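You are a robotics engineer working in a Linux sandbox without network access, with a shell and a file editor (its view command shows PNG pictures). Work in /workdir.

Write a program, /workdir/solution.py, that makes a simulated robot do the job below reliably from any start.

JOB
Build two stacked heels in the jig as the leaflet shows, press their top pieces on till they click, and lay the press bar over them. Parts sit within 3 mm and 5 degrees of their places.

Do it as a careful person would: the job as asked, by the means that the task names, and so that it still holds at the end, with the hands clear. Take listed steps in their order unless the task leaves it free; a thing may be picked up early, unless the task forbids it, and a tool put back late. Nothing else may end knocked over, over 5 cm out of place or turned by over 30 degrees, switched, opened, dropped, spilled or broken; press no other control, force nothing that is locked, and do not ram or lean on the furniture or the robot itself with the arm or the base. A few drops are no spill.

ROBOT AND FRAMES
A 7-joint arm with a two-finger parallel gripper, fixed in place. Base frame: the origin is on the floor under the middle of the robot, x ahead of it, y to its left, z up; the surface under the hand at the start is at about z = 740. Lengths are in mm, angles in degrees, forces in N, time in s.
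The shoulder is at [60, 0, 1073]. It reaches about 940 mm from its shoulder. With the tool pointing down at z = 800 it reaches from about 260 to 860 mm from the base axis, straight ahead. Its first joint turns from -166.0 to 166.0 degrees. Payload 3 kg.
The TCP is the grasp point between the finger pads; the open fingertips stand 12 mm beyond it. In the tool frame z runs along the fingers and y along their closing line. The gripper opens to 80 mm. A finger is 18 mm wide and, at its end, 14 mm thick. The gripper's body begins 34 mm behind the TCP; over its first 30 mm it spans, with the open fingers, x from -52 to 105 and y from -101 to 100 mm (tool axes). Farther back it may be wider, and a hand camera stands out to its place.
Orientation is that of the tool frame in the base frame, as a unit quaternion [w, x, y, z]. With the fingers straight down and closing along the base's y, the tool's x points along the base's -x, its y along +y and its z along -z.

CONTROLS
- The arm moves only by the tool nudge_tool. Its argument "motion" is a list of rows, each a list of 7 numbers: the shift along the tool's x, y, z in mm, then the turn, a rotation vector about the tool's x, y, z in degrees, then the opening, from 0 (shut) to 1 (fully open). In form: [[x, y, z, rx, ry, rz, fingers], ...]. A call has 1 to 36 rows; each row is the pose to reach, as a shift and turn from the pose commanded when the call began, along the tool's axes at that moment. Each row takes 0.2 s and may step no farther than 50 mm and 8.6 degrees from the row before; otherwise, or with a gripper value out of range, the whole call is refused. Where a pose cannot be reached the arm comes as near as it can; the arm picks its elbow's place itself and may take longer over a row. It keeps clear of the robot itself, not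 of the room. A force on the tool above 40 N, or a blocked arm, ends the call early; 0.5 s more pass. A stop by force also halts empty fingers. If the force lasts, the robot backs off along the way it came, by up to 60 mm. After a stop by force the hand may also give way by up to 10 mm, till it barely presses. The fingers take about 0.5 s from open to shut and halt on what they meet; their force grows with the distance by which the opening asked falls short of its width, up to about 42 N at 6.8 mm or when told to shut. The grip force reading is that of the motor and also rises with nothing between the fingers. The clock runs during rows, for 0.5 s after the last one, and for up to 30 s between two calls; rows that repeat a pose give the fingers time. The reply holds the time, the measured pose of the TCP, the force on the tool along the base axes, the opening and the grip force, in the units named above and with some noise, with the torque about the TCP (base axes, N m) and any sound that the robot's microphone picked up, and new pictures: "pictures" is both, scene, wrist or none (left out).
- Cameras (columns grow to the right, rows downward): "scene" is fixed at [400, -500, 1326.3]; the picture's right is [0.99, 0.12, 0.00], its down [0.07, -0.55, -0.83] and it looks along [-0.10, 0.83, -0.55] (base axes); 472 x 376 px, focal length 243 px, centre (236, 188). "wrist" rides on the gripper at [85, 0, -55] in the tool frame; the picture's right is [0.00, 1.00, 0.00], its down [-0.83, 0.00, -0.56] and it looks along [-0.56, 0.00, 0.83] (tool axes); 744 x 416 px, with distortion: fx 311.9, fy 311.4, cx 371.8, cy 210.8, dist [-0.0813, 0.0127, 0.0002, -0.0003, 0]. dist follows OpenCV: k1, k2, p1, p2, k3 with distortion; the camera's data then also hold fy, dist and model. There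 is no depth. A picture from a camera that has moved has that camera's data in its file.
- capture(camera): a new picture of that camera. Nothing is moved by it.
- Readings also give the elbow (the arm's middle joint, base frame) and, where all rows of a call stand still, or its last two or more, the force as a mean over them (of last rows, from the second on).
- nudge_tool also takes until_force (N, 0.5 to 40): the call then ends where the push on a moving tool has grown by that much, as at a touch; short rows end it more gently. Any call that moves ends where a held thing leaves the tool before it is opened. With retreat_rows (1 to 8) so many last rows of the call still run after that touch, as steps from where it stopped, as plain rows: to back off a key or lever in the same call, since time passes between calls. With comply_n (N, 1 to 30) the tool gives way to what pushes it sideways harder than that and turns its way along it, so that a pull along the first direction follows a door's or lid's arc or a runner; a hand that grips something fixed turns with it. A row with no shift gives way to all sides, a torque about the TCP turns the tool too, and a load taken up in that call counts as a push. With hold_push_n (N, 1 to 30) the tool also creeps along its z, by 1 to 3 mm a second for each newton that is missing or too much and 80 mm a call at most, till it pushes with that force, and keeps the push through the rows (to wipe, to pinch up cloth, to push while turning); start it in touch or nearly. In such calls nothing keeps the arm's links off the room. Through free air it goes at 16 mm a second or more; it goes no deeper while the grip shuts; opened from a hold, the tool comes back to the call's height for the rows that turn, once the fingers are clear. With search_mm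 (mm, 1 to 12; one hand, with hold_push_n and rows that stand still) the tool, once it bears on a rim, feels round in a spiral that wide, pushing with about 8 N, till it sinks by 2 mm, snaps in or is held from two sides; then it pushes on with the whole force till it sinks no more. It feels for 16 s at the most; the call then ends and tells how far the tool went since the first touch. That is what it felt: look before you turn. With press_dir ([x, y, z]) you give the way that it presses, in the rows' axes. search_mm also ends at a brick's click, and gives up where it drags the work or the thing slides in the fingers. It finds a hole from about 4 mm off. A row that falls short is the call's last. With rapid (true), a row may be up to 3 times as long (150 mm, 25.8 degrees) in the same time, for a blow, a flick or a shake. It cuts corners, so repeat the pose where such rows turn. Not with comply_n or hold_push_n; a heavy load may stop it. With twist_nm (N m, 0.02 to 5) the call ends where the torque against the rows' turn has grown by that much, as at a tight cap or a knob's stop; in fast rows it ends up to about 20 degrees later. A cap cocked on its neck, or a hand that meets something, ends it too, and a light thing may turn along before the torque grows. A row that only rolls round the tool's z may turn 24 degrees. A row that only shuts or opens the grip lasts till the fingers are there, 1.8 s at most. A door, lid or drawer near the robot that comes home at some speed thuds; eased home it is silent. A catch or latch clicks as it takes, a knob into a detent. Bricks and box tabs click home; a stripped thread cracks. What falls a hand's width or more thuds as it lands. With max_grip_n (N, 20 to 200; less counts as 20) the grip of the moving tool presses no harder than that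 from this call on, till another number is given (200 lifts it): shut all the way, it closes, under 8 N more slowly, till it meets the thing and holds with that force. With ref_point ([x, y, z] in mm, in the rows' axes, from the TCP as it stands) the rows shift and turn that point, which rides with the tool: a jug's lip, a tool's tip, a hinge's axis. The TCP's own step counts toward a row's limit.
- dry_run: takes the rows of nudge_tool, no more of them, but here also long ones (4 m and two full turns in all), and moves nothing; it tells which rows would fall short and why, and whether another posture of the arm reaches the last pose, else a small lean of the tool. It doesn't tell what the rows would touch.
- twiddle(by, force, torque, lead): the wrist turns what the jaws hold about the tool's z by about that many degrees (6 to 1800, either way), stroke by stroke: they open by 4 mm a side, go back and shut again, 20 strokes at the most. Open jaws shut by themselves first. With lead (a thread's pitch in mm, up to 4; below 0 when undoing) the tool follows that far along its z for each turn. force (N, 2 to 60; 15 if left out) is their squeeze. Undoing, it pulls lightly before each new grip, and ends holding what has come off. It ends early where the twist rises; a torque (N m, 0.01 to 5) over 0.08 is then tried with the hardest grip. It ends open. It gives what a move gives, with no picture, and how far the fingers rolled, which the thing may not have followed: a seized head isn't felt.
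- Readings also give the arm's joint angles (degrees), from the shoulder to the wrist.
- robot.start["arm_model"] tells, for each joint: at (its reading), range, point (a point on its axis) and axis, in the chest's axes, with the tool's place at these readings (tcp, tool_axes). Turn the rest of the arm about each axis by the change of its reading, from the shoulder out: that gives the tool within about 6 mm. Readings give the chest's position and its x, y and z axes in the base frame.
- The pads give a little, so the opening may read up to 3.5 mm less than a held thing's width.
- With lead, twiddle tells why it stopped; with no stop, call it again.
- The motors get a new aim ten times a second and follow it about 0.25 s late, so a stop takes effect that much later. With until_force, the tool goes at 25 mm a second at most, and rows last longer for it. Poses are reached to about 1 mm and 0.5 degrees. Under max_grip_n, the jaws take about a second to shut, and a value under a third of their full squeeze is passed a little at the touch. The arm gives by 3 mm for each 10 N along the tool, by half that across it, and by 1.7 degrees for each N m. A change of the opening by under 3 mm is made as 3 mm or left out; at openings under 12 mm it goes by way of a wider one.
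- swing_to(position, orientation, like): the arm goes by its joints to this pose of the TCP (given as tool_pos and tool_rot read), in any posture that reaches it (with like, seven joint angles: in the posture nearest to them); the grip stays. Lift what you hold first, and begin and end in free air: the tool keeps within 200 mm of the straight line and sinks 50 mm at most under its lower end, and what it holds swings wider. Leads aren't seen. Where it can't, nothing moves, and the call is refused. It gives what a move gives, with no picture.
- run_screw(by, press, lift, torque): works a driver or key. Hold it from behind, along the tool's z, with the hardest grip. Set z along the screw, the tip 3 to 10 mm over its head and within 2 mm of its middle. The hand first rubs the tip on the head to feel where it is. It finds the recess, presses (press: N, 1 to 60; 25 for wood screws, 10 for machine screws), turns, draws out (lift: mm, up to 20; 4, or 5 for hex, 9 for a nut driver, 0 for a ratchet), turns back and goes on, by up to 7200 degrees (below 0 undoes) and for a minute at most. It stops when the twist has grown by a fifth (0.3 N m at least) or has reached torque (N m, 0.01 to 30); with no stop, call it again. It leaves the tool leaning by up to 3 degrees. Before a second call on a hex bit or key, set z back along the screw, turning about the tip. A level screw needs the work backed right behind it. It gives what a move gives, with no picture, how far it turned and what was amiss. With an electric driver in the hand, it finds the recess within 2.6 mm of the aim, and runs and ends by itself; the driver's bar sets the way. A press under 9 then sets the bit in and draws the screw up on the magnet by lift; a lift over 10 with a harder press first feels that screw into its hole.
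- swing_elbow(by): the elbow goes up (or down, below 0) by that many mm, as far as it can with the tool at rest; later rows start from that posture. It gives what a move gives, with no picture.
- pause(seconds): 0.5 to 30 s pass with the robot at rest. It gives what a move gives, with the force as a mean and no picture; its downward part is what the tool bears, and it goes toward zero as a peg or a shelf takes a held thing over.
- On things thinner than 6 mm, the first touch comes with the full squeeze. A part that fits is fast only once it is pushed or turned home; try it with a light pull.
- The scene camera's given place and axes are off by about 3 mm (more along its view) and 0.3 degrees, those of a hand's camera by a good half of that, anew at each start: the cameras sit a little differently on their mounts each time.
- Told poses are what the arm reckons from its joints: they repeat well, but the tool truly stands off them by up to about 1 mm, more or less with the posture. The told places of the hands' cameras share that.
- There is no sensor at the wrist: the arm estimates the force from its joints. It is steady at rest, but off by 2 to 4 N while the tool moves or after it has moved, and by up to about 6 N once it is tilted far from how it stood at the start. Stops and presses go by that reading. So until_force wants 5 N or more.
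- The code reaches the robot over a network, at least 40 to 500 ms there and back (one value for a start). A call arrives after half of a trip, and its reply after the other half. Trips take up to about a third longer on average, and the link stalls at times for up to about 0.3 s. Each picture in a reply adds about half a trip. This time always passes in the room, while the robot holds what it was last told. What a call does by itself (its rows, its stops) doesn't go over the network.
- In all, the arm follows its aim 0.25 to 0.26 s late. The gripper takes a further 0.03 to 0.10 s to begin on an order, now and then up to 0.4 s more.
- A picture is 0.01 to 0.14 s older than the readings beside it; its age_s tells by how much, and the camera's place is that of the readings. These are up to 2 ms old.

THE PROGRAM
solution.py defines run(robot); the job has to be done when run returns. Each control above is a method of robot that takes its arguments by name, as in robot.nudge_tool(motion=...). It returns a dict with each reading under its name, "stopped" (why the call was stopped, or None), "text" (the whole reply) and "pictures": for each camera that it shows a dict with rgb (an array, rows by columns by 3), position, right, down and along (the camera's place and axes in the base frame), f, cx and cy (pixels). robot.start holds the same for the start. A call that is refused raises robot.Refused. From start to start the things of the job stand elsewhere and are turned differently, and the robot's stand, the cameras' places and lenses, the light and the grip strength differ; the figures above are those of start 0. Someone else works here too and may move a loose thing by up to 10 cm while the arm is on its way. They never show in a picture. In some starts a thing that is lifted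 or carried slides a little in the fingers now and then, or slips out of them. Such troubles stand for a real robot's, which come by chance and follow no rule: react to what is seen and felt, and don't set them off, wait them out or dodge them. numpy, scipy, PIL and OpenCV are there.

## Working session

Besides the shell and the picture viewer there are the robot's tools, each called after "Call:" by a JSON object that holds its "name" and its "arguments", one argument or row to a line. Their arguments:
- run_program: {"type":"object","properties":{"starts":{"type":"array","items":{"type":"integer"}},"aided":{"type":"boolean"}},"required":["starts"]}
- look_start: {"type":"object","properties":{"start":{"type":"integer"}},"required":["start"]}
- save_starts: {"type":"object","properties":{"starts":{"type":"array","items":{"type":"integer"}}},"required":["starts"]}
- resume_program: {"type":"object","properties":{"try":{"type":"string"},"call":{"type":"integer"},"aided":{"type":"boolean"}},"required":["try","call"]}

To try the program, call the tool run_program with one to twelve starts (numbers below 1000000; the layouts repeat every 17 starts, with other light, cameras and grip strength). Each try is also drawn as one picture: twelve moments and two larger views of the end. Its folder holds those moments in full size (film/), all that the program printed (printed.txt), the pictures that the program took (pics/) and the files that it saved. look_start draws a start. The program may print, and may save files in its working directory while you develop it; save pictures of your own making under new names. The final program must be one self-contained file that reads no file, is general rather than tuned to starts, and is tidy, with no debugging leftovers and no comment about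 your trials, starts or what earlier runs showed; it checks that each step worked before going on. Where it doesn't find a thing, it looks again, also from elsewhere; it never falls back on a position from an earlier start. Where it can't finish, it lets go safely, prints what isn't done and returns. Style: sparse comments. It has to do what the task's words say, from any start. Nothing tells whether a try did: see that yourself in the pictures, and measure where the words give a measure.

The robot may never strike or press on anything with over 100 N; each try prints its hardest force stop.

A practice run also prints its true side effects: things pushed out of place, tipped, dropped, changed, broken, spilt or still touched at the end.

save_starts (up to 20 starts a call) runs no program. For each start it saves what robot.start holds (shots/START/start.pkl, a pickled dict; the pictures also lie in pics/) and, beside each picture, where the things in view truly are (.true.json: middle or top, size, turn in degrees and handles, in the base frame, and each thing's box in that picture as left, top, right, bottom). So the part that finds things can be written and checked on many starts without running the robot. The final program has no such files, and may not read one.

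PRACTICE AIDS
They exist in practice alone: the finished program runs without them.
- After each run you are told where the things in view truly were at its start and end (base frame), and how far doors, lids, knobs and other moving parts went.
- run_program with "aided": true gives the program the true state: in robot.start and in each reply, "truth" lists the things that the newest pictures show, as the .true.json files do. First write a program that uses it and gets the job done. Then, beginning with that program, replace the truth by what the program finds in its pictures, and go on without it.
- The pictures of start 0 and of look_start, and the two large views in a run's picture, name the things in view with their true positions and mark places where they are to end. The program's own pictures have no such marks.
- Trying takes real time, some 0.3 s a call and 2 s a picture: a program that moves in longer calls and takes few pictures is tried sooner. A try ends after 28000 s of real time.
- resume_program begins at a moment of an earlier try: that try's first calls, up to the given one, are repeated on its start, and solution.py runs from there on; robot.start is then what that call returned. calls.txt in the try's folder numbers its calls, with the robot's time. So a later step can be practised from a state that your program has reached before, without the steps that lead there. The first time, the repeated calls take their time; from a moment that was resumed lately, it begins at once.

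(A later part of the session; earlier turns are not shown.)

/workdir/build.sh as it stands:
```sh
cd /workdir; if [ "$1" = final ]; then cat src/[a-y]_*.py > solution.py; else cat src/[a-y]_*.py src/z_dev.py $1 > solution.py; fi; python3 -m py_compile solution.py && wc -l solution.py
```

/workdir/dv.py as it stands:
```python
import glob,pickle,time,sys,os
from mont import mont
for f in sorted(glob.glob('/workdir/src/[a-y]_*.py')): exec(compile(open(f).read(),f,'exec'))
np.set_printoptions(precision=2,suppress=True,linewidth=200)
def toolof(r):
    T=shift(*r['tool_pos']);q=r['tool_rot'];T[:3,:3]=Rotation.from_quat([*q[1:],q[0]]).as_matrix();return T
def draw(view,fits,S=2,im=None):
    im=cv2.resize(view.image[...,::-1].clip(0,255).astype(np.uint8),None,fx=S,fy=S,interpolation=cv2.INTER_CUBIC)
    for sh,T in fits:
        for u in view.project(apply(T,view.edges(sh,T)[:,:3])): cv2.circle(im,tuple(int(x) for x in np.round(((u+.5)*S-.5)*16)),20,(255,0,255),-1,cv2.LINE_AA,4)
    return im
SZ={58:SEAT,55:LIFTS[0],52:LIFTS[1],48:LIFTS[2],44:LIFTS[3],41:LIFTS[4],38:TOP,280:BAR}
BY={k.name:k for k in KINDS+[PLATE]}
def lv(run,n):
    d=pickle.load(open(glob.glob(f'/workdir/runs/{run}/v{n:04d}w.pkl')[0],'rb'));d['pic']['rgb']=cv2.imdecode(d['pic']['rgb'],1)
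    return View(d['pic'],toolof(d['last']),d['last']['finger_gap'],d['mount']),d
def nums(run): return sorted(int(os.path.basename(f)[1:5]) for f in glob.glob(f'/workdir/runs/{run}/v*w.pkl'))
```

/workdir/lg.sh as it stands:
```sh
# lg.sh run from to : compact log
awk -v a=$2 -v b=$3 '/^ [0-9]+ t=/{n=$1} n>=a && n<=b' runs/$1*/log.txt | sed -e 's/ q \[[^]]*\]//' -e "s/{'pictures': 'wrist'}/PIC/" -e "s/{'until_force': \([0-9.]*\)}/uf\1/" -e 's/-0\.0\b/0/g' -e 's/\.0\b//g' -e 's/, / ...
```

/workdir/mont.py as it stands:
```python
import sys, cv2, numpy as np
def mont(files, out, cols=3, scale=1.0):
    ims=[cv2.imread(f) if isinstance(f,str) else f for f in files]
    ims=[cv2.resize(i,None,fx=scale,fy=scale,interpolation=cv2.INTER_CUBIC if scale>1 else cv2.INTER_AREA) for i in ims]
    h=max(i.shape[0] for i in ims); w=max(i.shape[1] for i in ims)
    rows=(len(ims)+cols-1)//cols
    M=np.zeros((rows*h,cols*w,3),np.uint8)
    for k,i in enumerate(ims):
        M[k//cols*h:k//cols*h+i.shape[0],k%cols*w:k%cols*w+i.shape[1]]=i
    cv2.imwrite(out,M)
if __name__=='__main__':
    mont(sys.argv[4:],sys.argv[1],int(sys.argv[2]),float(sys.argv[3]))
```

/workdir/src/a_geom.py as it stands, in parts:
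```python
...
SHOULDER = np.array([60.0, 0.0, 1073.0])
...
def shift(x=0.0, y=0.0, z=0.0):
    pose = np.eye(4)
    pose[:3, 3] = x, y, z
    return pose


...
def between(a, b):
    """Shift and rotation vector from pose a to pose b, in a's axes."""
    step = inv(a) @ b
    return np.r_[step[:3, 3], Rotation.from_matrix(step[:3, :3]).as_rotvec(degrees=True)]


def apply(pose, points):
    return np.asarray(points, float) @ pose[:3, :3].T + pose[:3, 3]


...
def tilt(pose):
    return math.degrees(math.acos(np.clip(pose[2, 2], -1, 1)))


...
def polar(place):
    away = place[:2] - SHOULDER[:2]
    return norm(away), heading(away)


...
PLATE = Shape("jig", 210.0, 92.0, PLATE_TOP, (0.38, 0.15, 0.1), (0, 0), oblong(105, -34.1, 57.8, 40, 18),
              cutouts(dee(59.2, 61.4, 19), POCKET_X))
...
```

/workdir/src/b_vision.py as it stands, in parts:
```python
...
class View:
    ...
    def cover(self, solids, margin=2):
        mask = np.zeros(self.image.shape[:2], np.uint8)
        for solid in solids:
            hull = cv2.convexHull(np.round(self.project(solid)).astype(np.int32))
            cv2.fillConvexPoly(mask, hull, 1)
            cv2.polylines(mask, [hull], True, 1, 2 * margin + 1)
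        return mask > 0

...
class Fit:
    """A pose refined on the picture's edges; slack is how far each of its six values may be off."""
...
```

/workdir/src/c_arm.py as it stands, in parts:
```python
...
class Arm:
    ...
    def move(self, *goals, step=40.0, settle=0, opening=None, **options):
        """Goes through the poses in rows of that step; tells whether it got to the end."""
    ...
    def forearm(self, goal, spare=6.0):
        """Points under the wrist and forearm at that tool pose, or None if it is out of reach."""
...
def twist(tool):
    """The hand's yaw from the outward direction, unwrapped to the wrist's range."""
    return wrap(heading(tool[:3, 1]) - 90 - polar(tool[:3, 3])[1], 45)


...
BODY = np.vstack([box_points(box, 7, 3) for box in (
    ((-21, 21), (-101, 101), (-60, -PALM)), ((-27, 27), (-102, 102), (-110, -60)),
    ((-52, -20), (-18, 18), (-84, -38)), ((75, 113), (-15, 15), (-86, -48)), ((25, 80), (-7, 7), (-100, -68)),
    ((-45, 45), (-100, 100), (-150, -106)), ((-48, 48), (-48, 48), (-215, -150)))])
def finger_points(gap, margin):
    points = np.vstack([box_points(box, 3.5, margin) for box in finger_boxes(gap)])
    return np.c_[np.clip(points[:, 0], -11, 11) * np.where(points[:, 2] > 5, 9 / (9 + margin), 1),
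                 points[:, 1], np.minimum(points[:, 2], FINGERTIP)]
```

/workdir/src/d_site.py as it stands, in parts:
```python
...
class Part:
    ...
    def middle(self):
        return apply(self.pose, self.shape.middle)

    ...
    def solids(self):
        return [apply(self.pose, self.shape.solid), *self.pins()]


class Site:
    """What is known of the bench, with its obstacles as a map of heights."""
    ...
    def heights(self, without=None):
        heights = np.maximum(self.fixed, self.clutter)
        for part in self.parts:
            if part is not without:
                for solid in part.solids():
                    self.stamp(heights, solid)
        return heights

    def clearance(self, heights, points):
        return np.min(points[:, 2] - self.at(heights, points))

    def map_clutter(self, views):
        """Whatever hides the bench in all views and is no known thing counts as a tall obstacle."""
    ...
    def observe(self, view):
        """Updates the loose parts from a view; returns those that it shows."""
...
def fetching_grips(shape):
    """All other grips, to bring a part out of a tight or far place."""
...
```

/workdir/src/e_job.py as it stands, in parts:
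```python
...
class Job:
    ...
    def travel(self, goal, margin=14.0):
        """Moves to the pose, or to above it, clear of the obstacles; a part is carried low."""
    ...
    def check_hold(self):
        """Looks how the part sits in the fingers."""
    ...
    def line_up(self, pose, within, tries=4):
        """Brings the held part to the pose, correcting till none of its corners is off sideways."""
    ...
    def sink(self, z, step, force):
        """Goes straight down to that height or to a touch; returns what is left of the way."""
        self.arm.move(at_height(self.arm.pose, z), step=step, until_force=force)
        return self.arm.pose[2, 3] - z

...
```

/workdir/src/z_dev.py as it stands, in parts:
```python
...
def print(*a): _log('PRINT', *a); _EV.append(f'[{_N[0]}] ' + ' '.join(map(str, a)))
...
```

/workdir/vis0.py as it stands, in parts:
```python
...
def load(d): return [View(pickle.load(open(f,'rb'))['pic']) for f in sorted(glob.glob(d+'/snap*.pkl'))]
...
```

Call:
{"name": "run_program", "arguments": {
  "starts": [0,1,2,3,4,5,7,8],
  "aided": true
}}

```text
start 0: the program ran to its end; ended at 712 s after 374 calls; force stops 0; side effects: none; picture: runs/013_start0/film.png
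truly, at the start (base frame, mm): heel seat middle [352.0, 509.0, 773.0], turned -132.0 degrees; heel lift middle [134.0, 492.0, 744.0], turned -42.0 degrees; heel lift middle [403.0, 721.0, 744.0], turned -55.0 degrees; heel lift middle [407.0, 576.0, 744.0], turned 34.0 degrees; heel lift middle [155.0, 633.0, 744.0], turned -61.0 degrees; heel lift middle [258.0, 558.0, 744.0], turned -90.0 degrees; heel seat middle [705.0, 274.0, 773.0], turned 99.0 degrees; heel lift middle [421.0, 366.0, 744.0], turned -64.0 degrees; heel lift middle [855.0, 70.0, 744.0], turned 0.0 degrees; heel lift middle [850.0, 319.0, 744.0], turned 22.0 degrees; heel lift middle [817.0, 201.0, 744.0], turned 118.0 degrees; heel lift middle [627.0, 87.0, 744.0], turned -19.0 degrees; press bar middle [613.0, 481.0, 748.0], turned -44.0 degrees; top piece middle [226.0, 446.0, 745.0], turned -127.0 degrees; top piece middle [549.0, 258.0, 745.0], turned -175.0 degrees
truly, at the end (base frame, mm): heel seat middle [523.0, 464.0, 785.0], turned -46.0 degrees; heel lift middle [521.0, 463.0, 770.0], turned -46.0 degrees; heel lift middle [520.0, 462.0, 779.0], turned -45.0 degrees; heel lift middle [519.0, 461.0, 788.0], turned -46.0 degrees; heel lift middle [518.0, 459.0, 797.0], turned -46.0 degrees; heel lift middle [517.0, 458.0, 806.0], turned -46.0 degrees; heel seat middle [605.0, 381.0, 785.0], turned -44.0 degrees; heel lift middle [604.0, 380.0, 770.0], turned -45.0 degrees; heel lift middle [603.0, 379.0, 779.0], turned -44.0 degrees; heel lift middle [601.0, 377.0, 788.0], turned -43.0 degrees; heel lift middle [600.0, 376.0, 797.0], turned -43.0 degrees; heel lift middle [599.0, 375.0, 806.0], turned -43.0 degrees; press bar middle [613.0, 481.0, 748.0], turned -44.0 degrees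; top piece middle [515.0, 457.0, 817.0], turned -45.0 degrees; top piece middle [598.0, 374.0, 817.0], turned -45.0 degrees; leaflet middle [810.0, 635.0, 873.0], turned -55.0 degrees
[65] blocked heel seat -1.3
[136] slide tan lift [2.1, 0.2, -1.8, -0.3, 0.5, -0.9] 0.93
[201] slide red lift [2.7, -0.4, -2.5, -0.6, 1.1, -0.3] 0.88
[218] slide red lift [-4.1, 0.4, 0.5, -0.2, 0.6, -0.8] 0.69
[274] blocked cream lift 0.6
[358] trouble: the hand cannot get at the press bar
[361] trouble: the hand cannot get at the press bar
[364] trouble: the hand cannot get at the press bar
[367] trouble: the hand cannot get at the press bar
[370] trouble: the hand cannot get at the press bar
[373] trouble: the hand cannot get at the press bar
[374] trouble: the press bar could not be fitted
[374] the press bar could not be fitted clicks 2 cpu 19s

start 1: the program ran to its end; ended at 421 s after 194 calls; force stops 0; side effects: none; picture: runs/013_start1/film.png
truly, at the start (base frame, mm): heel seat middle [385.0, 713.0, 773.0], turned -28.0 degrees; heel lift middle [458.0, 572.0, 744.0], turned 126.0 degrees; heel lift middle [687.0, 618.0, 744.0], turned 59.0 degrees; heel lift middle [482.0, 296.0, 744.0], turned -59.0 degrees; heel lift middle [441.0, 453.0, 744.0], turned 16.0 degrees; heel lift middle [666.0, 493.0, 744.0], turned -78.0 degrees; heel seat middle [742.0, 63.0, 773.0], turned 32.0 degrees; heel lift middle [666.0, -74.0, 744.0], turned 139.0 degrees; heel lift middle [370.0, 53.0, 744.0], turned 162.0 degrees; heel lift middle [636.0, -284.0, 744.0], turned -32.0 degrees; heel lift middle [521.0, -7.0, 744.0], turned 96.0 degrees; heel lift middle [360.0, 174.0, 744.0], turned 86.0 degrees; press bar middle [720.0, 263.0, 748.0], turned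 -87.0 degrees; top piece middle [592.0, 483.0, 745.0], turned -28.0 degrees; top piece middle [520.0, -188.0, 745.0], turned 173.0 degrees
truly, at the end (base frame, mm): heel seat middle [597.0, 309.0, 785.0], turned -91.0 degrees; heel lift middle [595.0, 308.0, 770.0], turned -90.0 degrees; heel lift middle [687.0, 618.0, 744.0], turned 59.0 degrees; heel lift middle [482.0, 296.0, 744.0], turned -59.0 degrees; heel lift middle [441.0, 453.0, 744.0], turned 16.0 degrees; heel lift middle [666.0, 493.0, 744.0], turned -78.0 degrees; heel seat middle [597.0, 192.0, 785.0], turned -90.0 degrees; heel lift middle [596.0, 192.0, 770.0], turned -90.0 degrees; heel lift middle [370.0, 53.0, 744.0], turned 162.0 degrees; heel lift middle [521.0, -7.0, 744.0], turned 96.0 degrees; heel lift middle [360.0, 174.0, 744.0], turned 86.0 degrees; press bar middle [720.0, 263.0, 748.0], turned -87.0 degrees; top piece middle [592.0, 483.0, 745.0], turned -28.0 degrees
[50] blocked heel seat 0.4
[105] SLIP brown lift [211.  67.  94.]
[105] trouble: the arm was stopped on its way
[119] trouble: the brown lift does not stay in place
[132] trouble: the brown lift does not stay in place
[151] slide brown lift [-9.9, 1.0, -0.3, -1.5, -0.8, -1.3] 0.41
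[151] trouble: the brown lift has shifted in the fingers
[178] trouble: the hand cannot get at the tan lift
[181] trouble: the hand cannot get at the tan lift
[184] trouble: the hand cannot get at the tan lift
[187] trouble: the hand cannot get at the tan lift
[190] trouble: the hand cannot get at the tan lift
[193] trouble: the hand cannot get at the tan lift
[194] trouble: the tan lift could not be fitted
[194] the tan lift could not be fitted clicks 0 cpu 20s

start 2: the program ran to its end; ended at 876 s after 449 calls; force stops 0; side effects: none; picture: runs/013_start2/film.png
truly, at the start (base frame, mm): heel seat middle [90.0, 686.0, 773.0], turned 115.0 degrees; heel lift middle [408.0, 332.0, 744.0], turned 19.0 degrees; heel lift middle [352.0, 641.0, 744.0], turned -45.0 degrees; heel lift middle [333.0, 396.0, 744.0], turned 118.0 degrees; heel lift middle [258.0, 685.0, 744.0], turned 150.0 degrees; heel lift middle [501.0, 704.0, 744.0], turned -76.0 degrees; heel seat middle [466.0, 256.0, 773.0], turned -155.0 degrees; heel lift middle [748.0, 343.0, 744.0], turned -76.0 degrees; heel lift middle [553.0, 143.0, 744.0], turned -130.0 degrees; heel lift middle [846.0, 181.0, 744.0], turned -123.0 degrees; heel lift middle [731.0, 61.0, 744.0], turned 106.0 degrees; heel lift middle [696.0, 276.0, 744.0], turned 59.0 degrees; press bar middle [578.0, 493.0, 748.0], turned -31.0 degrees; top piece middle [232.0, 810.0, 745.0], turned 22.0 degrees; top piece middle [648.0, 174.0, 745.0], turned 12.0 degrees
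truly, at the end (base frame, mm): heel seat middle [451.0, 463.0, 785.0], turned -46.0 degrees; heel lift middle [450.0, 462.0, 770.0], turned -47.0 degrees; heel lift middle [448.0, 461.0, 779.0], turned -46.0 degrees; heel lift middle [447.0, 460.0, 788.0], turned -46.0 degrees; heel lift middle [446.0, 458.0, 797.0], turned -46.0 degrees; heel lift middle [445.0, 456.0, 806.0], turned -45.0 degrees; heel seat middle [534.0, 382.0, 785.0], turned -45.0 degrees; heel lift middle [533.0, 381.0, 770.0], turned -45.0 degrees; heel lift middle [532.0, 380.0, 779.0], turned -45.0 degrees; heel lift middle [531.0, 379.0, 788.0], turned -45.0 degrees; heel lift middle [529.0, 377.0, 797.0], turned -45.0 degrees; heel lift middle [528.0, 376.0, 806.0], turned -46.0 degrees; press bar middle [484.0, 415.0, 830.0], turned 135.0 degrees; top piece middle [444.0, 456.0, 817.0], turned -45.0 degrees; top piece middle [527.0, 374.0, 817.0], turned -45.0 degrees; leaflet middle [797.0, 580.0, 873.0], turned -46.0 degrees
[66] blocked heel seat -0.4
[191] SLIP tan lift [ 218. -118.   35.]
[191] trouble: the arm was stopped on its way
[269] slide red lift [2.9, -0.1, -1.5, -0.4, 1.9, -0.9] 0.78
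[404] trouble: the jaws missed the top piece
[438] blocked press bar -0.7 clicks 2 cpu 21s

start 3: the program ran to its end; ended at 866 s after 428 calls; force stops 0; side effects: none; picture: runs/013_start3/film.png
truly, at the start (base frame, mm): heel seat middle [672.0, 516.0, 773.0], turned -68.0 degrees; heel lift middle [571.0, 434.0, 744.0], turned -104.0 degrees; heel lift middle [364.0, 445.0, 744.0], turned 63.0 degrees; heel lift middle [777.0, 82.0, 744.0], turned 94.0 degrees; heel lift middle [490.0, 207.0, 744.0], turned 81.0 degrees; heel lift middle [583.0, 234.0, 744.0], turned -79.0 degrees; heel seat middle [468.0, -89.0, 773.0], turned 96.0 degrees; heel lift middle [587.0, -134.0, 744.0], turned -147.0 degrees; heel lift middle [683.0, -523.0, 744.0], turned 25.0 degrees; heel lift middle [343.0, -176.0, 744.0], turned 30.0 degrees; heel lift middle [731.0, -383.0, 744.0], turned 48.0 degrees; heel lift middle [618.0, -308.0, 744.0], turned -108.0 degrees; press bar middle [677.0, -22.0, 748.0], turned -90.0 degrees; top piece middle [767.0, 373.0, 745.0], turned -180.0 degrees; top piece middle [367.0, -260.0, 745.0], turned -102.0 degrees
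truly, at the end (base frame, mm): heel seat middle [597.0, 108.0, 785.0], turned -91.0 degrees; heel lift middle [596.0, 109.0, 770.0], turned -90.0 degrees; heel lift middle [594.0, 109.0, 779.0], turned -90.0 degrees; heel lift middle [592.0, 109.0, 788.0], turned -91.0 degrees; heel lift middle [590.0, 109.0, 797.0], turned -91.0 degrees; heel lift middle [588.0, 109.0, 806.0], turned -91.0 degrees; heel seat middle [597.0, -8.0, 785.0], turned -90.0 degrees; heel lift middle [596.0, -9.0, 770.0], turned -91.0 degrees; heel lift middle [594.0, -8.0, 779.0], turned -90.0 degrees; heel lift middle [593.0, -9.0, 788.0], turned -90.0 degrees; heel lift middle [591.0, -9.0, 797.0], turned -90.0 degrees; heel lift middle [588.0, -8.0, 806.0], turned -90.0 degrees; press bar middle [585.0, 51.0, 830.0], turned 90.0 degrees; top piece middle [587.0, 108.0, 817.0], turned -89.0 degrees; top piece middle [587.0, -8.0, 817.0], turned -90.0 degrees; leaflet middle [935.0, 62.0, 873.0], turned -88.0 degrees
[46] blocked heel seat -0.5
[50] blocked heel seat -0.3
[81] slide heel seat [-1.8, 0.1, 0.6, -0.6, 0.8, -0.1] 0.7
[355] slide top piece [-2.3, -1.0, 1.9, -0.8, 3.0, -1.1] 0.78 clicks 2 cpu 19s

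start 4: the program ran to its end; ended at 934 s after 413 calls; force stops 0; side effects: none; picture: runs/013_start4/film.png
truly, at the start (base frame, mm): heel seat middle [622.0, 256.0, 773.0], turned 82.0 degrees; heel lift middle [441.0, 405.0, 744.0], turned 158.0 degrees; heel lift middle [721.0, 419.0, 744.0], turned -113.0 degrees; heel lift middle [772.0, 315.0, 744.0], turned 10.0 degrees; heel lift middle [553.0, 573.0, 744.0], turned -135.0 degrees; heel lift middle [433.0, 97.0, 744.0], turned 55.0 degrees; heel seat middle [644.0, -192.0, 773.0], turned -159.0 degrees; heel lift middle [868.0, -229.0, 744.0], turned -162.0 degrees; heel lift middle [359.0, -365.0, 744.0], turned 133.0 degrees; heel lift middle [433.0, -254.0, 744.0], turned 146.0 degrees; heel lift middle [546.0, -427.0, 744.0], turned 63.0 degrees; heel lift middle [437.0, -429.0, 744.0], turned 9.0 degrees; press bar middle [757.0, -90.0, 748.0], turned 83.0 degrees; top piece middle [573.0, 350.0, 745.0], turned -2.0 degrees; top piece middle [542.0, -282.0, 745.0], turned 110.0 degrees
truly, at the end (base frame, mm): heel seat middle [598.0, 58.0, 785.0], turned -91.0 degrees; heel lift middle [596.0, 58.0, 770.0], turned -92.0 degrees; heel lift middle [594.0, 58.0, 779.0], turned -91.0 degrees; heel lift middle [592.0, 58.0, 788.0], turned -91.0 degrees; heel lift middle [591.0, 58.0, 797.0], turned -91.0 degrees; heel lift middle [589.0, 57.0, 806.0], turned -92.0 degrees; heel seat middle [597.0, -58.0, 785.0], turned -90.0 degrees; heel lift middle [596.0, -58.0, 770.0], turned -89.0 degrees; heel lift middle [595.0, -57.0, 779.0], turned -90.0 degrees; heel lift middle [593.0, -58.0, 788.0], turned -90.0 degrees; heel lift middle [591.0, -58.0, 797.0], turned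 -90.0 degrees; heel lift middle [589.0, -58.0, 806.0], turned -89.0 degrees; press bar middle [585.0, 0.0, 830.0], turned -90.0 degrees; top piece middle [587.0, 58.0, 817.0], turned -90.0 degrees; top piece middle [587.0, -58.0, 817.0], turned -90.0 degrees; leaflet middle [922.0, 123.0, 873.0], turned -92.0 degrees
[178] SLIP tan lift [132. -18. 140.]
[178] trouble: the arm was stopped on its way clicks 2 cpu 20s

start 5: the program ran to its end; ended at 789 s after 369 calls; force stops 0; side effects: none; picture: runs/013_start5/film.png
truly, at the start (base frame, mm): heel seat middle [348.0, 623.0, 773.0], turned -126.0 degrees; heel lift middle [370.0, 780.0, 744.0], turned 127.0 degrees; heel lift middle [167.0, 457.0, 744.0], turned -115.0 degrees; heel lift middle [665.0, 478.0, 744.0], turned -167.0 degrees; heel lift middle [43.0, 641.0, 744.0], turned -119.0 degrees; heel lift middle [250.0, 316.0, 744.0], turned 75.0 degrees; heel seat middle [355.0, 350.0, 773.0], turned -136.0 degrees; heel lift middle [862.0, 13.0, 744.0], turned -57.0 degrees; heel lift middle [788.0, 202.0, 744.0], turned -15.0 degrees; heel lift middle [499.0, 101.0, 744.0], turned 106.0 degrees; heel lift middle [431.0, 191.0, 744.0], turned -76.0 degrees; heel lift middle [870.0, 173.0, 744.0], turned 49.0 degrees; press bar middle [563.0, 470.0, 748.0], turned -45.0 degrees; top piece middle [523.0, 650.0, 745.0], turned -129.0 degrees; top piece middle [768.0, 407.0, 745.0], turned 139.0 degrees
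truly, at the end (base frame, mm): heel seat middle [488.0, 428.0, 785.0], turned -45.0 degrees; heel lift middle [486.0, 428.0, 770.0], turned -46.0 degrees; heel seat middle [569.0, 346.0, 785.0], turned -45.0 degrees; heel lift middle [568.0, 344.0, 770.0], turned -45.0 degrees; heel lift middle [567.0, 344.0, 779.0], turned -45.0 degrees; heel lift middle [566.0, 342.0, 788.0], turned -45.0 degrees; heel lift middle [565.0, 341.0, 797.0], turned -45.0 degrees; heel lift middle [562.0, 339.0, 806.0], turned -45.0 degrees; press bar middle [563.0, 470.0, 748.0], turned -45.0 degrees; top piece middle [480.0, 421.0, 817.0], turned -44.0 degrees; top piece middle [768.0, 407.0, 745.0], turned 139.0 degrees; leaflet middle [831.0, 570.0, 873.0], turned -37.0 degrees
[175] trouble: the hand met something on its way to the red lift
[337] trouble: the arm was stopped on its way
[344] trouble: the arm was stopped on its way
[350] trouble: the arm was stopped on its way
[356] trouble: the arm was stopped on its way
[362] trouble: the arm was stopped on its way
[368] trouble: the arm was stopped on its way
[369] trouble: the top piece could not be fitted
[369] the top piece could not be fitted clicks 1 cpu 23s

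start 7: the program ran to its end; ended at 734 s after 375 calls; force stops 0; side effects: none; picture: runs/013_start7/film.png
truly, at the start (base frame, mm): heel seat middle [307.0, 756.0, 773.0], turned -177.0 degrees; heel lift middle [51.0, 754.0, 744.0], turned 33.0 degrees; heel lift middle [223.0, 490.0, 744.0], turned -83.0 degrees; heel lift middle [375.0, 672.0, 744.0], turned 131.0 degrees; heel lift middle [271.0, 414.0, 744.0], turned -107.0 degrees; heel lift middle [209.0, 736.0, 744.0], turned -42.0 degrees; heel seat middle [379.0, 357.0, 773.0], turned -164.0 degrees; heel lift middle [796.0, 438.0, 744.0], turned -1.0 degrees; heel lift middle [599.0, 339.0, 744.0], turned -121.0 degrees; heel lift middle [820.0, 203.0, 744.0], turned 13.0 degrees; heel lift middle [686.0, 290.0, 744.0], turned 1.0 degrees; heel lift middle [485.0, 177.0, 744.0], turned 26.0 degrees; press bar middle [552.0, 552.0, 748.0], turned 153.0 degrees; top piece middle [253.0, 602.0, 745.0], turned 166.0 degrees; top piece middle [728.0, 378.0, 745.0], turned -162.0 degrees
truly, at the end (base frame, mm): heel seat middle [416.0, 498.0, 785.0], turned -46.0 degrees; heel lift middle [414.0, 497.0, 770.0], turned -46.0 degrees; heel lift middle [413.0, 496.0, 779.0], turned -45.0 degrees; heel lift middle [412.0, 494.0, 788.0], turned -45.0 degrees; heel lift middle [411.0, 493.0, 797.0], turned -46.0 degrees; heel lift middle [410.0, 492.0, 806.0], turned -45.0 degrees; heel seat middle [499.0, 417.0, 785.0], turned -44.0 degrees; heel lift middle [498.0, 416.0, 770.0], turned -44.0 degrees; heel lift middle [497.0, 414.0, 779.0], turned -44.0 degrees; heel lift middle [496.0, 413.0, 788.0], turned -44.0 degrees; heel lift middle [495.0, 412.0, 797.0], turned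 -44.0 degrees; heel lift middle [493.0, 410.0, 806.0], turned -44.0 degrees; press bar middle [449.0, 449.0, 830.0], turned -45.0 degrees; top piece middle [409.0, 491.0, 817.0], turned -45.0 degrees; top piece middle [492.0, 409.0, 817.0], turned -45.0 degrees; leaflet middle [683.0, 728.0, 873.0], turned -40.0 degrees
[80] blocked heel seat -0.3
[343] slide top piece [-4.3, -1.3, 2.4, -0.1, 2.5, -0.3] 0.84
[346] slide top piece [1.5, 1.1, -1.7, 0.2, -2.0, 1.4] 0.98 clicks 2 cpu 18s

start 8: the program ran to its end; ended at 102 s after 52 calls; force stops 0; side effects: none; picture: runs/013_start8/film.png
truly, at the start (base frame, mm): heel seat middle [523.0, 384.0, 773.0], turned -107.0 degrees; heel lift middle [644.0, 152.0, 744.0], turned -179.0 degrees; heel lift middle [489.0, 243.0, 744.0], turned -85.0 degrees; heel lift middle [423.0, 90.0, 744.0], turned -148.0 degrees; heel lift middle [700.0, 270.0, 744.0], turned -96.0 degrees; heel lift middle [784.0, -62.0, 744.0], turned -72.0 degrees; heel seat middle [760.0, -323.0, 773.0], turned -137.0 degrees; heel lift middle [586.0, -328.0, 744.0], turned 102.0 degrees; heel lift middle [418.0, -585.0, 744.0], turned -95.0 degrees; heel lift middle [652.0, -469.0, 744.0], turned -164.0 degrees; heel lift middle [509.0, -561.0, 744.0], turned -154.0 degrees; heel lift middle [768.0, -510.0, 744.0], turned -23.0 degrees; press bar middle [684.0, -170.0, 748.0], turned -90.0 degrees; top piece middle [611.0, 62.0, 745.0], turned -81.0 degrees; top piece middle [574.0, -473.0, 745.0], turned -168.0 degrees
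truly, at the end (base frame, mm): heel seat middle [523.0, 384.0, 773.0], turned -107.0 degrees; heel lift middle [644.0, 152.0, 744.0], turned -179.0 degrees; heel lift middle [489.0, 243.0, 744.0], turned -85.0 degrees; heel lift middle [423.0, 90.0, 744.0], turned -148.0 degrees; heel lift middle [700.0, 270.0, 744.0], turned -96.0 degrees; heel lift middle [784.0, -62.0, 744.0], turned -72.0 degrees; heel seat middle [760.0, -323.0, 773.0], turned -137.0 degrees; heel lift middle [586.0, -328.0, 744.0], turned 102.0 degrees; heel lift middle [418.0, -585.0, 744.0], turned -95.0 degrees; heel lift middle [652.0, -469.0, 744.0], turned -164.0 degrees; press bar middle [684.0, -170.0, 748.0], turned -90.0 degrees; top piece middle [611.0, 62.0, 745.0], turned -81.0 degrees; shoe last middle [909.0, 350.0, 789.0], turned -86.0 degrees
[34] trouble: the hand cannot get at the heel seat
[39] trouble: the hand cannot get at the heel seat
[42] trouble: the hand cannot get at the heel seat
[45] trouble: the hand cannot get at the heel seat
[48] trouble: the hand cannot get at the heel seat
[51] trouble: the hand cannot get at the heel seat
[52] trouble: the heel seat could not be fitted
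[52] the heel seat could not be fitted clicks 0 cpu 11s
```

```bash
cd /workdir && cat >> dv.py <<'E'
def rn(r): return os.path.basename(sorted(glob.glob(f'/workdir/runs/{r}'))[0])
def mkjob(run,n):
    class R: start=pickle.load(open('/workdir/shots/0/start.pkl','rb')) if os.path.exists('/workdir/shots/0') else pickle.load(open(glob.glob('/workdir/shots/*/start.pkl')[0],'rb'))
    j=Job(R); v,d=lv(run,n); j.site=Site(d['jig']); j.arm.mount=d['mount']; j.arm.pose=v.tool
    vs=[x[0] for x in (lv(run,k) for k in nums(run)[:22]) if x[1]['jig'] is not None][:10]
    for x in vs: j.site.observe(x)
    j.site.map_clutter(vs); j.site.parts=[]
    for nm,T,pl in d['parts']:
        class F: shape=BY[nm]; pose=T; range=200
        j.site.parts.append(Part(F)); j.site.parts[-1].placed=pl
    return j
E
python3 - <<'E'
from mont import mont
import cv2
mont([cv2.imread(f'runs/013_start{k}/map.png')[50:900,100:] for k in (1,5,8)],'m1.png',3,0.8)
E
sh lg.sh 013_start5 335 338; grep -A3 -m1 " 337 " runs/013_start5/log.txt | grep -o "q \[.*"; sh lg.sh 013_start1 106 119 | cut -c1-150; grep SURVEY runs/013_start8/log.txt
```

```text
 335 17x[230.5 -189.4 41.5 6.5 6.2 -92.7 0.8] -> [766.5 407.9 834.1] F [-2.2 0.2 -0.1] g 59.5 
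 336 1x[0 0 0 0 0 0 0.8] PIC -> [766.6 407.4 833.7] F [-2.8 0.4 1.1] g 59.5 
CHOOSE_GRIP = ('top piece' ([769.09 408.27 740.81 138.84 0. ]) 'cost' 114 'w' 37.9 ([ 0. 2.15 14.64]) -90 'lean' 8) (0.0s)
CHOOSE_GRIP = ('top piece' ([769.09 408.27 740.81 138.84 0. ]) 'cost' 114 'w' 37.9 ([ 0. 2.15 14.64]) -90 'lean' 8) (0.0s)
 337 30x[-0.3 1.3 3.1 -0.5 0 179.8 0.8] -> [764.8 405.4 832.3] F [-0.6 -0.1 -0.1] g 59.5 out of reach approached as far as the arm can: row 12 (row 12: the arm is stretched; short by 2 mm and 3 degrees)
PRINT trouble: the arm was stopped on its way
 338 1x[0.4 0 -8.5 0 0 0 0.8] -> [764.7 405.9 841.2] F [-1.1 -0.4 -0.2] g 59.5 
q [28, 80, 10, 22, -12, 75, -135] out of reach, approached as far as the arm can: row 12 (row 12: the arm is stretched; short by 2.0 mm and 3.0 degrees)
q [27, 74, 9, 32, -11, 71, -134] 
q [36, 46, -9, 66, 6, 85, -3] 
 106 4x[0 0 0 0 0 0 0.8] -> [652.6 38.4 833.5] F [-0.1 -1.7 0.5] g 66.1 
 107 1x[0 0 -6.5 0 0 0 0.8] -> [652.3 38.3 840.1] F [0.6 0.1 0.1] g 66.1 
 108 11x[14.9 13.3 -100 -7 17.2 43 1] -> [632.5 37.1 939.8] F [0.5 -1 1.3] g 80 
 109 1x[0 0 0 0 0 0 1] PIC -> [632.5 37.2 939.8] F [0.5 -1.1 1.4] g 80 
CHOOSE_GRIP = ('brown lift' ([665.07 21.84 739.97 55.07 0. ]) 'cost' 100 'w' 54.8 ([ 0. 5.4 13.5]) 90 'lean' 0) (0.0s)
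 110 25x[-58.6 -14 93 22 -7.7 -140 0.8] -> [660.2 24.5 833.5] F [0.6 -0.8 2.3] g 67 
 111 1x[0 0 0 0 0 0 0.8] PIC -> [660.1 24.6 833.5] F [0.5 -0.9 2.1] g 67 
CHOOSE_GRIP = ('brown lift' ([665.76 21.93 739.95 55.22 0.01]) 'cost' 0 'w' 56.7 ([ 0. 10.45 14. ]) 0 'lean' 0) (0.0s)
CHOOSE_GRIP = ('brown lift' ([665.76 21.93 739.95 55.22 0.01]) 'cost' 0 'w' 56.7 ([ 0. 10.45 14. ]) 0 'lean' 0) (0.0s)
 112 15x[-4.3 -1 -0.5 0 -0.2 89.6 0.9] -> [656.5 28.2 833.9] F [0.7 -0.4 -0.4] g 67 
 113 1x[0 0 0 0 0 0 0.9] PIC -> [656.6 28.1 834] F [1 -0.6 -0.2] g 67 
CHOOSE_GRIP = ('brown lift' ([664.96 21.77 739.93 55.14 0.01]) 'cost' 100 'w' 54.8 ([ 0. 5.4 13.5]) 90 'lean' 0) (0.0s)
CHOOSE_GRIP = ('brown lift' ([664.96 21.77 739.93 55.14 0.01]) 'cost' 100 'w' 54.8 ([ 0. 5.4 13.5]) 90 'lean' 0) (0.0s)
 114 15x[0.5 -5.1 5.1 0 0.5 -89.7 0.8] -> [661.2 24.5 828.2] F [1.9 -2.4 1] g 67 
 115 1x[0 0 0 0 0 0 0.8] PIC -> [661.1 24.4 828.7] F [1.7 -2 0.4] g 67 
CHOOSE_GRIP = ('brown lift' ([665.84 22.03 739.95 55.08 0.01]) 'cost' 0 'w' 56.7 ([ 0. 10.45 14. ]) 0 'lean' 0) (0.0s)
CHOOSE_GRIP = ('brown lift' ([665.84 22.03 739.95 55.08 0.01]) 'cost' 0 'w' 56.7 ([ 0. 10.45 14. ]) 0 'lean' 0) (0.0s)
 116 15x[-5.2 -0.7 -5.3 0.5 -0.3 90.1 0.9] -> [657.5 28 834] F [1.4 -0.9 0.7] g 67 
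 117 1x[0 0 0 0 0 0 0.9] PIC -> [657.4 28.1 834] F [2.1 0.5 0.7] g 67 
CHOOSE_GRIP = ('brown lift' ([665.31 21.71 739.94 55. 0.01]) 'cost' 100 'w' 54.8 ([ 0. 5.4 13.5]) 90 'lean' 0) (0.0s)
CHOOSE_GRIP = ('brown lift' ([665.31 21.71 739.94 55. 0.01]) 'cost' 100 'w' 54.8 ([ 0. 5.4 13.5]) 90 'lean' 0) (0.0s)
 118 15x[0.7 -4.7 5.1 -0.1 0 -89.8 0.8] -> [660.5 24.7 828.4] F [1.7 -2.4 0.7] g 67 
 119 1x[0 0 0 0 0 0 0.8] PIC -> [660.5 24.9 828.6] F [1.6 -2.5 0.9] g 67 
CHOOSE_GRIP = ('brown lift' ([665.62 21.98 739.94 55.17 0.01]) 'cost' 0 'w' 56.7 ([ 0. 10.45 14. ]) 0 'lean' 0) (0.0s)
PRINT trouble: the brown lift does not stay in place
SURVEY = heel seat [ 761. -323.] -136; heel seat [899.  51.] -95; brown lift [644. 153.] -180; brown lift [ 587. -329.] 103; tan lift [ 419. -585.] -96; red lift [ 652. -470.] -164; red lift [422.  89.] -148; top piece [ 572. -470.] -168; top piece [610.  61.] -81; cream lift [ 510. -562.] -153; green lift [ 768. -510.] -24; press bar [ 684. -170.] 90; green lift [783. -62.] -71; cream lift [699. 270.] -96; tan lift [488. 243.] -84 (38.4s)
```

View /workdir/m1.png

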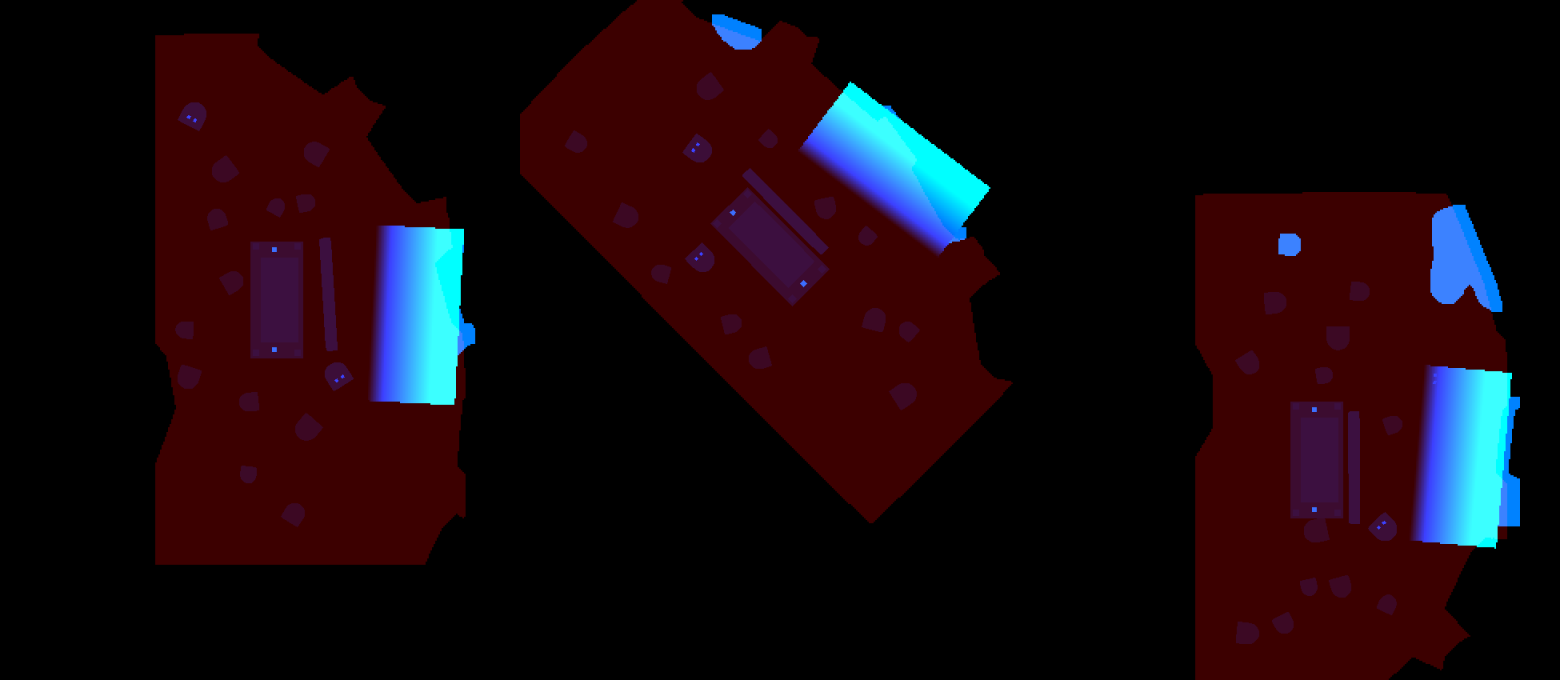

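```bash
cd /workdir && python3 - <<'E'
from dv import *
j=mkjob('013_start1',180)
p=[p for p in j.site.parts if p.shape.name=='tan lift' and p.middle[1]>500][0]
H=j.site.heights(p); print(p.middle,polar(p.middle))
for g in fetching_grips(p.shape):
    T=p.pose@g.tool
    tf=T[:3,3]-207*T[:3,2]-SHOULDER; al=tf@T[:3,2]; d=math.hypot(al,norm(tf-al*T[:3,2])-88)
    if d<722 and g.opening-g.width>10: print(g.tool[:3,3],round(twist(T)),round(180-tilt(T)),round(d,1),round(j.site.clearance(H,apply(T,BODY)),1),round(j.site.clearance(H,apply(T,finger_points(g.opening,.7))),1),j.arm.forearm(T) is not None,j.arm.forearm(T,-10) is not None)
print(j.arm.limits.T)
E
grep "CHOOSE_GRIP.*bar" runs/013_start3/log.txt | cut -c1-170 | sed 's/  */ /g'
cat > x1.py <<'E'

def _ins(self, side):
    arm, site, part = self.arm, self.site, self.part
    shape, home = part.shape, site.home(part.shape, side)
    entry=4
    self.travel(shift(z=entry + 16) @ home @ inv(self.in_hand))
    rng=np.random.default_rng(1); out=[]
    for k in range(36):
        arm.move(shift(z=entry + 14) @ home @ inv(self.in_hand), step=5, until_force=12)
        if k%6==0:
            view=self.check_hold()
            hidden = view.cover([apply(view.tool @ self.in_hand, shape.solid), *site.posts] + [solid for other in site.parts if other.placed for solid in other.solids()], 3)
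            Fit(view, PLATE, site.jig, (0.7, 0.7, 0.7, 0.1, 0.1, 0.3), (3, 2, 1.5), hidden)
        x,y=rng.uniform(-1.6,1.6,2)
        self.line_up(home @ shift(x, y, entry + 2), 0.5)
        end = (home @ inv(self.in_hand))[2, 3]
        a=between(home,arm.pose@self.in_hand)
        self.sink(end -2, 1, 8)
        b=between(home,arm.pose@self.in_hand)
        out.append(np.r_[a,b])
    np.save(f'cap{side}.npy',np.array(out))
    arm.move(shift(z=entry + 14) @ home @ inv(self.in_hand), step=5, until_force=12)
    _oi(self,side)
    if side>0: raise SystemError
_oi=Job.insert; Job.insert=_ins
E
sh build.sh x1.py
```

```text
CHOOSE_GRIP = ('press bar', array([674.89, -22.84, 740.54, 89.42, 0.01]), 'cost', 150.0, 'w', 26.0, array([-100. , 0. , 13.5]), 0, 'lean', 0) (0.1s)
CHOOSE_GRIP = ('press bar', array([676.82, -23.32, 740.55, 89.39, 0. ]), 'cost', 150.0, 'w', 26.0, array([-100. , 0. , 13.5]), 0, 'lean', 0) (0.1s)
CHOOSE_GRIP = ('press bar', array([716.53, -43.25, 740.55, 104.33, 0. ]), 'cost', 4.2, 'w', 26.0, array([ 0., 0., 15.]), -180, 'lean', 0) (0.0s)
CHOOSE_GRIP = ('press bar', array([716.08, -42.37, 740.53, 104.35, 0.01]), 'cost', 4.2, 'w', 26.0, array([ 0., 0., 15.]), -180, 'lean', 0) (0.0s)
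1090 solution.pyTraceback (most recent call last):
  File "<stdin>", line 2, in <module>
  File "/workdir/dv.py", line 21, in mkjob
    j=Job(R); v,d=lv(run,n); j.site=Site(d['jig']); j.arm.mount=d['mount']; j.arm.pose=v.tool
                  ~~^^^^^^^
  File "/workdir/dv.py", line 15, in lv
    d=pickle.load(open(glob.glob(f'/workdir/runs/{run}/v{n:04d}w.pkl')[0],'rb'));d['pic']['rgb']=cv2.imdecode(d['pic']['rgb'],1)
                       ~~~~~~~~~~~~~~~~~~~~~~~~~~~~~~~~~~~~~~~~~~~~~~~^^^
IndexError: list index out of range
```

Call:
{"name": "run_program", "arguments": {
  "starts": [3,7]
}}

```text
start 3: the program ran to its end; ended at 655 s after 424 calls; force stops 0; side effects: none; picture: runs/014_start3/film.png
truly, at the start (base frame, mm): heel seat middle [672.0, 516.0, 773.0], turned -68.0 degrees; heel lift middle [571.0, 434.0, 744.0], turned -104.0 degrees; heel lift middle [364.0, 445.0, 744.0], turned 63.0 degrees; heel lift middle [777.0, 82.0, 744.0], turned 94.0 degrees; heel lift middle [490.0, 207.0, 744.0], turned 81.0 degrees; heel lift middle [583.0, 234.0, 744.0], turned -79.0 degrees; heel seat middle [468.0, -89.0, 773.0], turned 96.0 degrees; heel lift middle [587.0, -134.0, 744.0], turned -147.0 degrees; heel lift middle [683.0, -523.0, 744.0], turned 25.0 degrees; heel lift middle [343.0, -176.0, 744.0], turned 30.0 degrees; heel lift middle [731.0, -383.0, 744.0], turned 48.0 degrees; heel lift middle [618.0, -308.0, 744.0], turned -108.0 degrees; press bar middle [677.0, -22.0, 748.0], turned -90.0 degrees; top piece middle [767.0, 373.0, 745.0], turned -180.0 degrees; top piece middle [367.0, -260.0, 745.0], turned -102.0 degrees
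truly, at the end (base frame, mm): heel seat middle [597.0, 108.0, 785.0], turned -90.0 degrees; heel lift middle [571.0, 434.0, 744.0], turned -104.0 degrees; heel lift middle [364.0, 445.0, 744.0], turned 63.0 degrees; heel lift middle [777.0, 82.0, 744.0], turned 94.0 degrees; heel lift middle [490.0, 207.0, 744.0], turned 81.0 degrees; heel lift middle [583.0, 234.0, 744.0], turned -79.0 degrees; heel seat middle [597.0, -8.0, 785.0], turned -90.0 degrees; heel lift middle [587.0, -134.0, 744.0], turned -147.0 degrees; heel lift middle [683.0, -523.0, 744.0], turned 25.0 degrees; heel lift middle [343.0, -176.0, 744.0], turned 30.0 degrees; heel lift middle [731.0, -383.0, 744.0], turned 48.0 degrees; heel lift middle [618.0, -308.0, 744.0], turned -108.0 degrees; press bar middle [677.0, -22.0, 748.0], turned -90.0 degrees; top piece middle [367.0, -260.0, 745.0], turned -102.0 degrees; leaflet middle [935.0, 62.0, 873.0], turned -88.0 degrees
[424] Traceback (most recent call last):
  File "solution.py", line 1063, in run
    try: _run(_Proxy(robot))
         ~~~~^^^^^^^^^^^^^^^
  File "solution.py", line 996, in run
    job.run()
    ~~~~~~~^^
  File "solution.py", line 988, in run
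    self.fit_part(shape, side)
    ~~~~~~~~~~~~~^^^^^^^^^^^^^
  File "solution.py", line 1035, in g
    try: r = f(self, *a, **k)
             ~^^^^^^^^^^^^^^^
  File "solution.py", line 977, in fit_part
    return self.insert(side)
           ~~~~~~~~~~~^^^^^^
  File "solution.py", line 1089, in _ins
    if side>0: raise SystemError
               ^^^^^^^^^^^^^^^^^
SystemError
 clicks 0 cpu 12s

start 7: the program ran to its end; ended at 673 s after 442 calls; force stops 0; side effects: none; picture: runs/014_start7/film.png
truly, at the start (base frame, mm): heel seat middle [307.0, 756.0, 773.0], turned -177.0 degrees; heel lift middle [51.0, 754.0, 744.0], turned 33.0 degrees; heel lift middle [223.0, 490.0, 744.0], turned -83.0 degrees; heel lift middle [375.0, 672.0, 744.0], turned 131.0 degrees; heel lift middle [271.0, 414.0, 744.0], turned -107.0 degrees; heel lift middle [209.0, 736.0, 744.0], turned -42.0 degrees; heel seat middle [379.0, 357.0, 773.0], turned -164.0 degrees; heel lift middle [796.0, 438.0, 744.0], turned -1.0 degrees; heel lift middle [599.0, 339.0, 744.0], turned -121.0 degrees; heel lift middle [820.0, 203.0, 744.0], turned 13.0 degrees; heel lift middle [686.0, 290.0, 744.0], turned 1.0 degrees; heel lift middle [485.0, 177.0, 744.0], turned 26.0 degrees; press bar middle [552.0, 552.0, 748.0], turned 153.0 degrees; top piece middle [253.0, 602.0, 745.0], turned 166.0 degrees; top piece middle [728.0, 378.0, 745.0], turned -162.0 degrees
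truly, at the end (base frame, mm): heel seat middle [417.0, 499.0, 785.0], turned -44.0 degrees; heel lift middle [51.0, 754.0, 744.0], turned 33.0 degrees; heel lift middle [223.0, 490.0, 744.0], turned -83.0 degrees; heel lift middle [391.0, 670.0, 744.0], turned 147.0 degrees; heel lift middle [271.0, 414.0, 744.0], turned -107.0 degrees; heel lift middle [209.0, 736.0, 744.0], turned -42.0 degrees; heel seat middle [499.0, 417.0, 785.0], turned -46.0 degrees; heel lift middle [796.0, 438.0, 744.0], turned -1.0 degrees; heel lift middle [599.0, 339.0, 744.0], turned -121.0 degrees; heel lift middle [820.0, 203.0, 744.0], turned 13.0 degrees; heel lift middle [686.0, 290.0, 744.0], turned 1.0 degrees; heel lift middle [485.0, 177.0, 744.0], turned 26.0 degrees; press bar middle [552.0, 552.0, 748.0], turned 153.0 degrees; top piece middle [253.0, 602.0, 745.0], turned 166.0 degrees; top piece middle [728.0, 378.0, 745.0], turned -162.0 degrees; leaflet middle [683.0, 728.0, 873.0], turned -40.0 degrees
[62] slide heel seat [16.5, -4.5, 1.8, 0.5, 1.6, -1.1] 0.41
[442] Traceback (most recent call last):
  File "solution.py", line 1063, in run
    try: _run(_Proxy(robot))
         ~~~~^^^^^^^^^^^^^^^
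  File "solution.py", line 996, in run
    job.run()
    ~~~~~~~^^
  File "solution.py", line 988, in run
    self.fit_part(shape, side)
    ~~~~~~~~~~~~~^^^^^^^^^^^^^
  File "solution.py", line 1035, in g
    try: r = f(self, *a, **k)
             ~^^^^^^^^^^^^^^^
  File "solution.py", line 977, in fit_part
    return self.insert(side)
           ~~~~~~~~~~~^^^^^^
  File "solution.py", line 1089, in _ins
    if side>0: raise SystemError
               ^^^^^^^^^^^^^^^^^
SystemError
 clicks 0 cpu 13s
```

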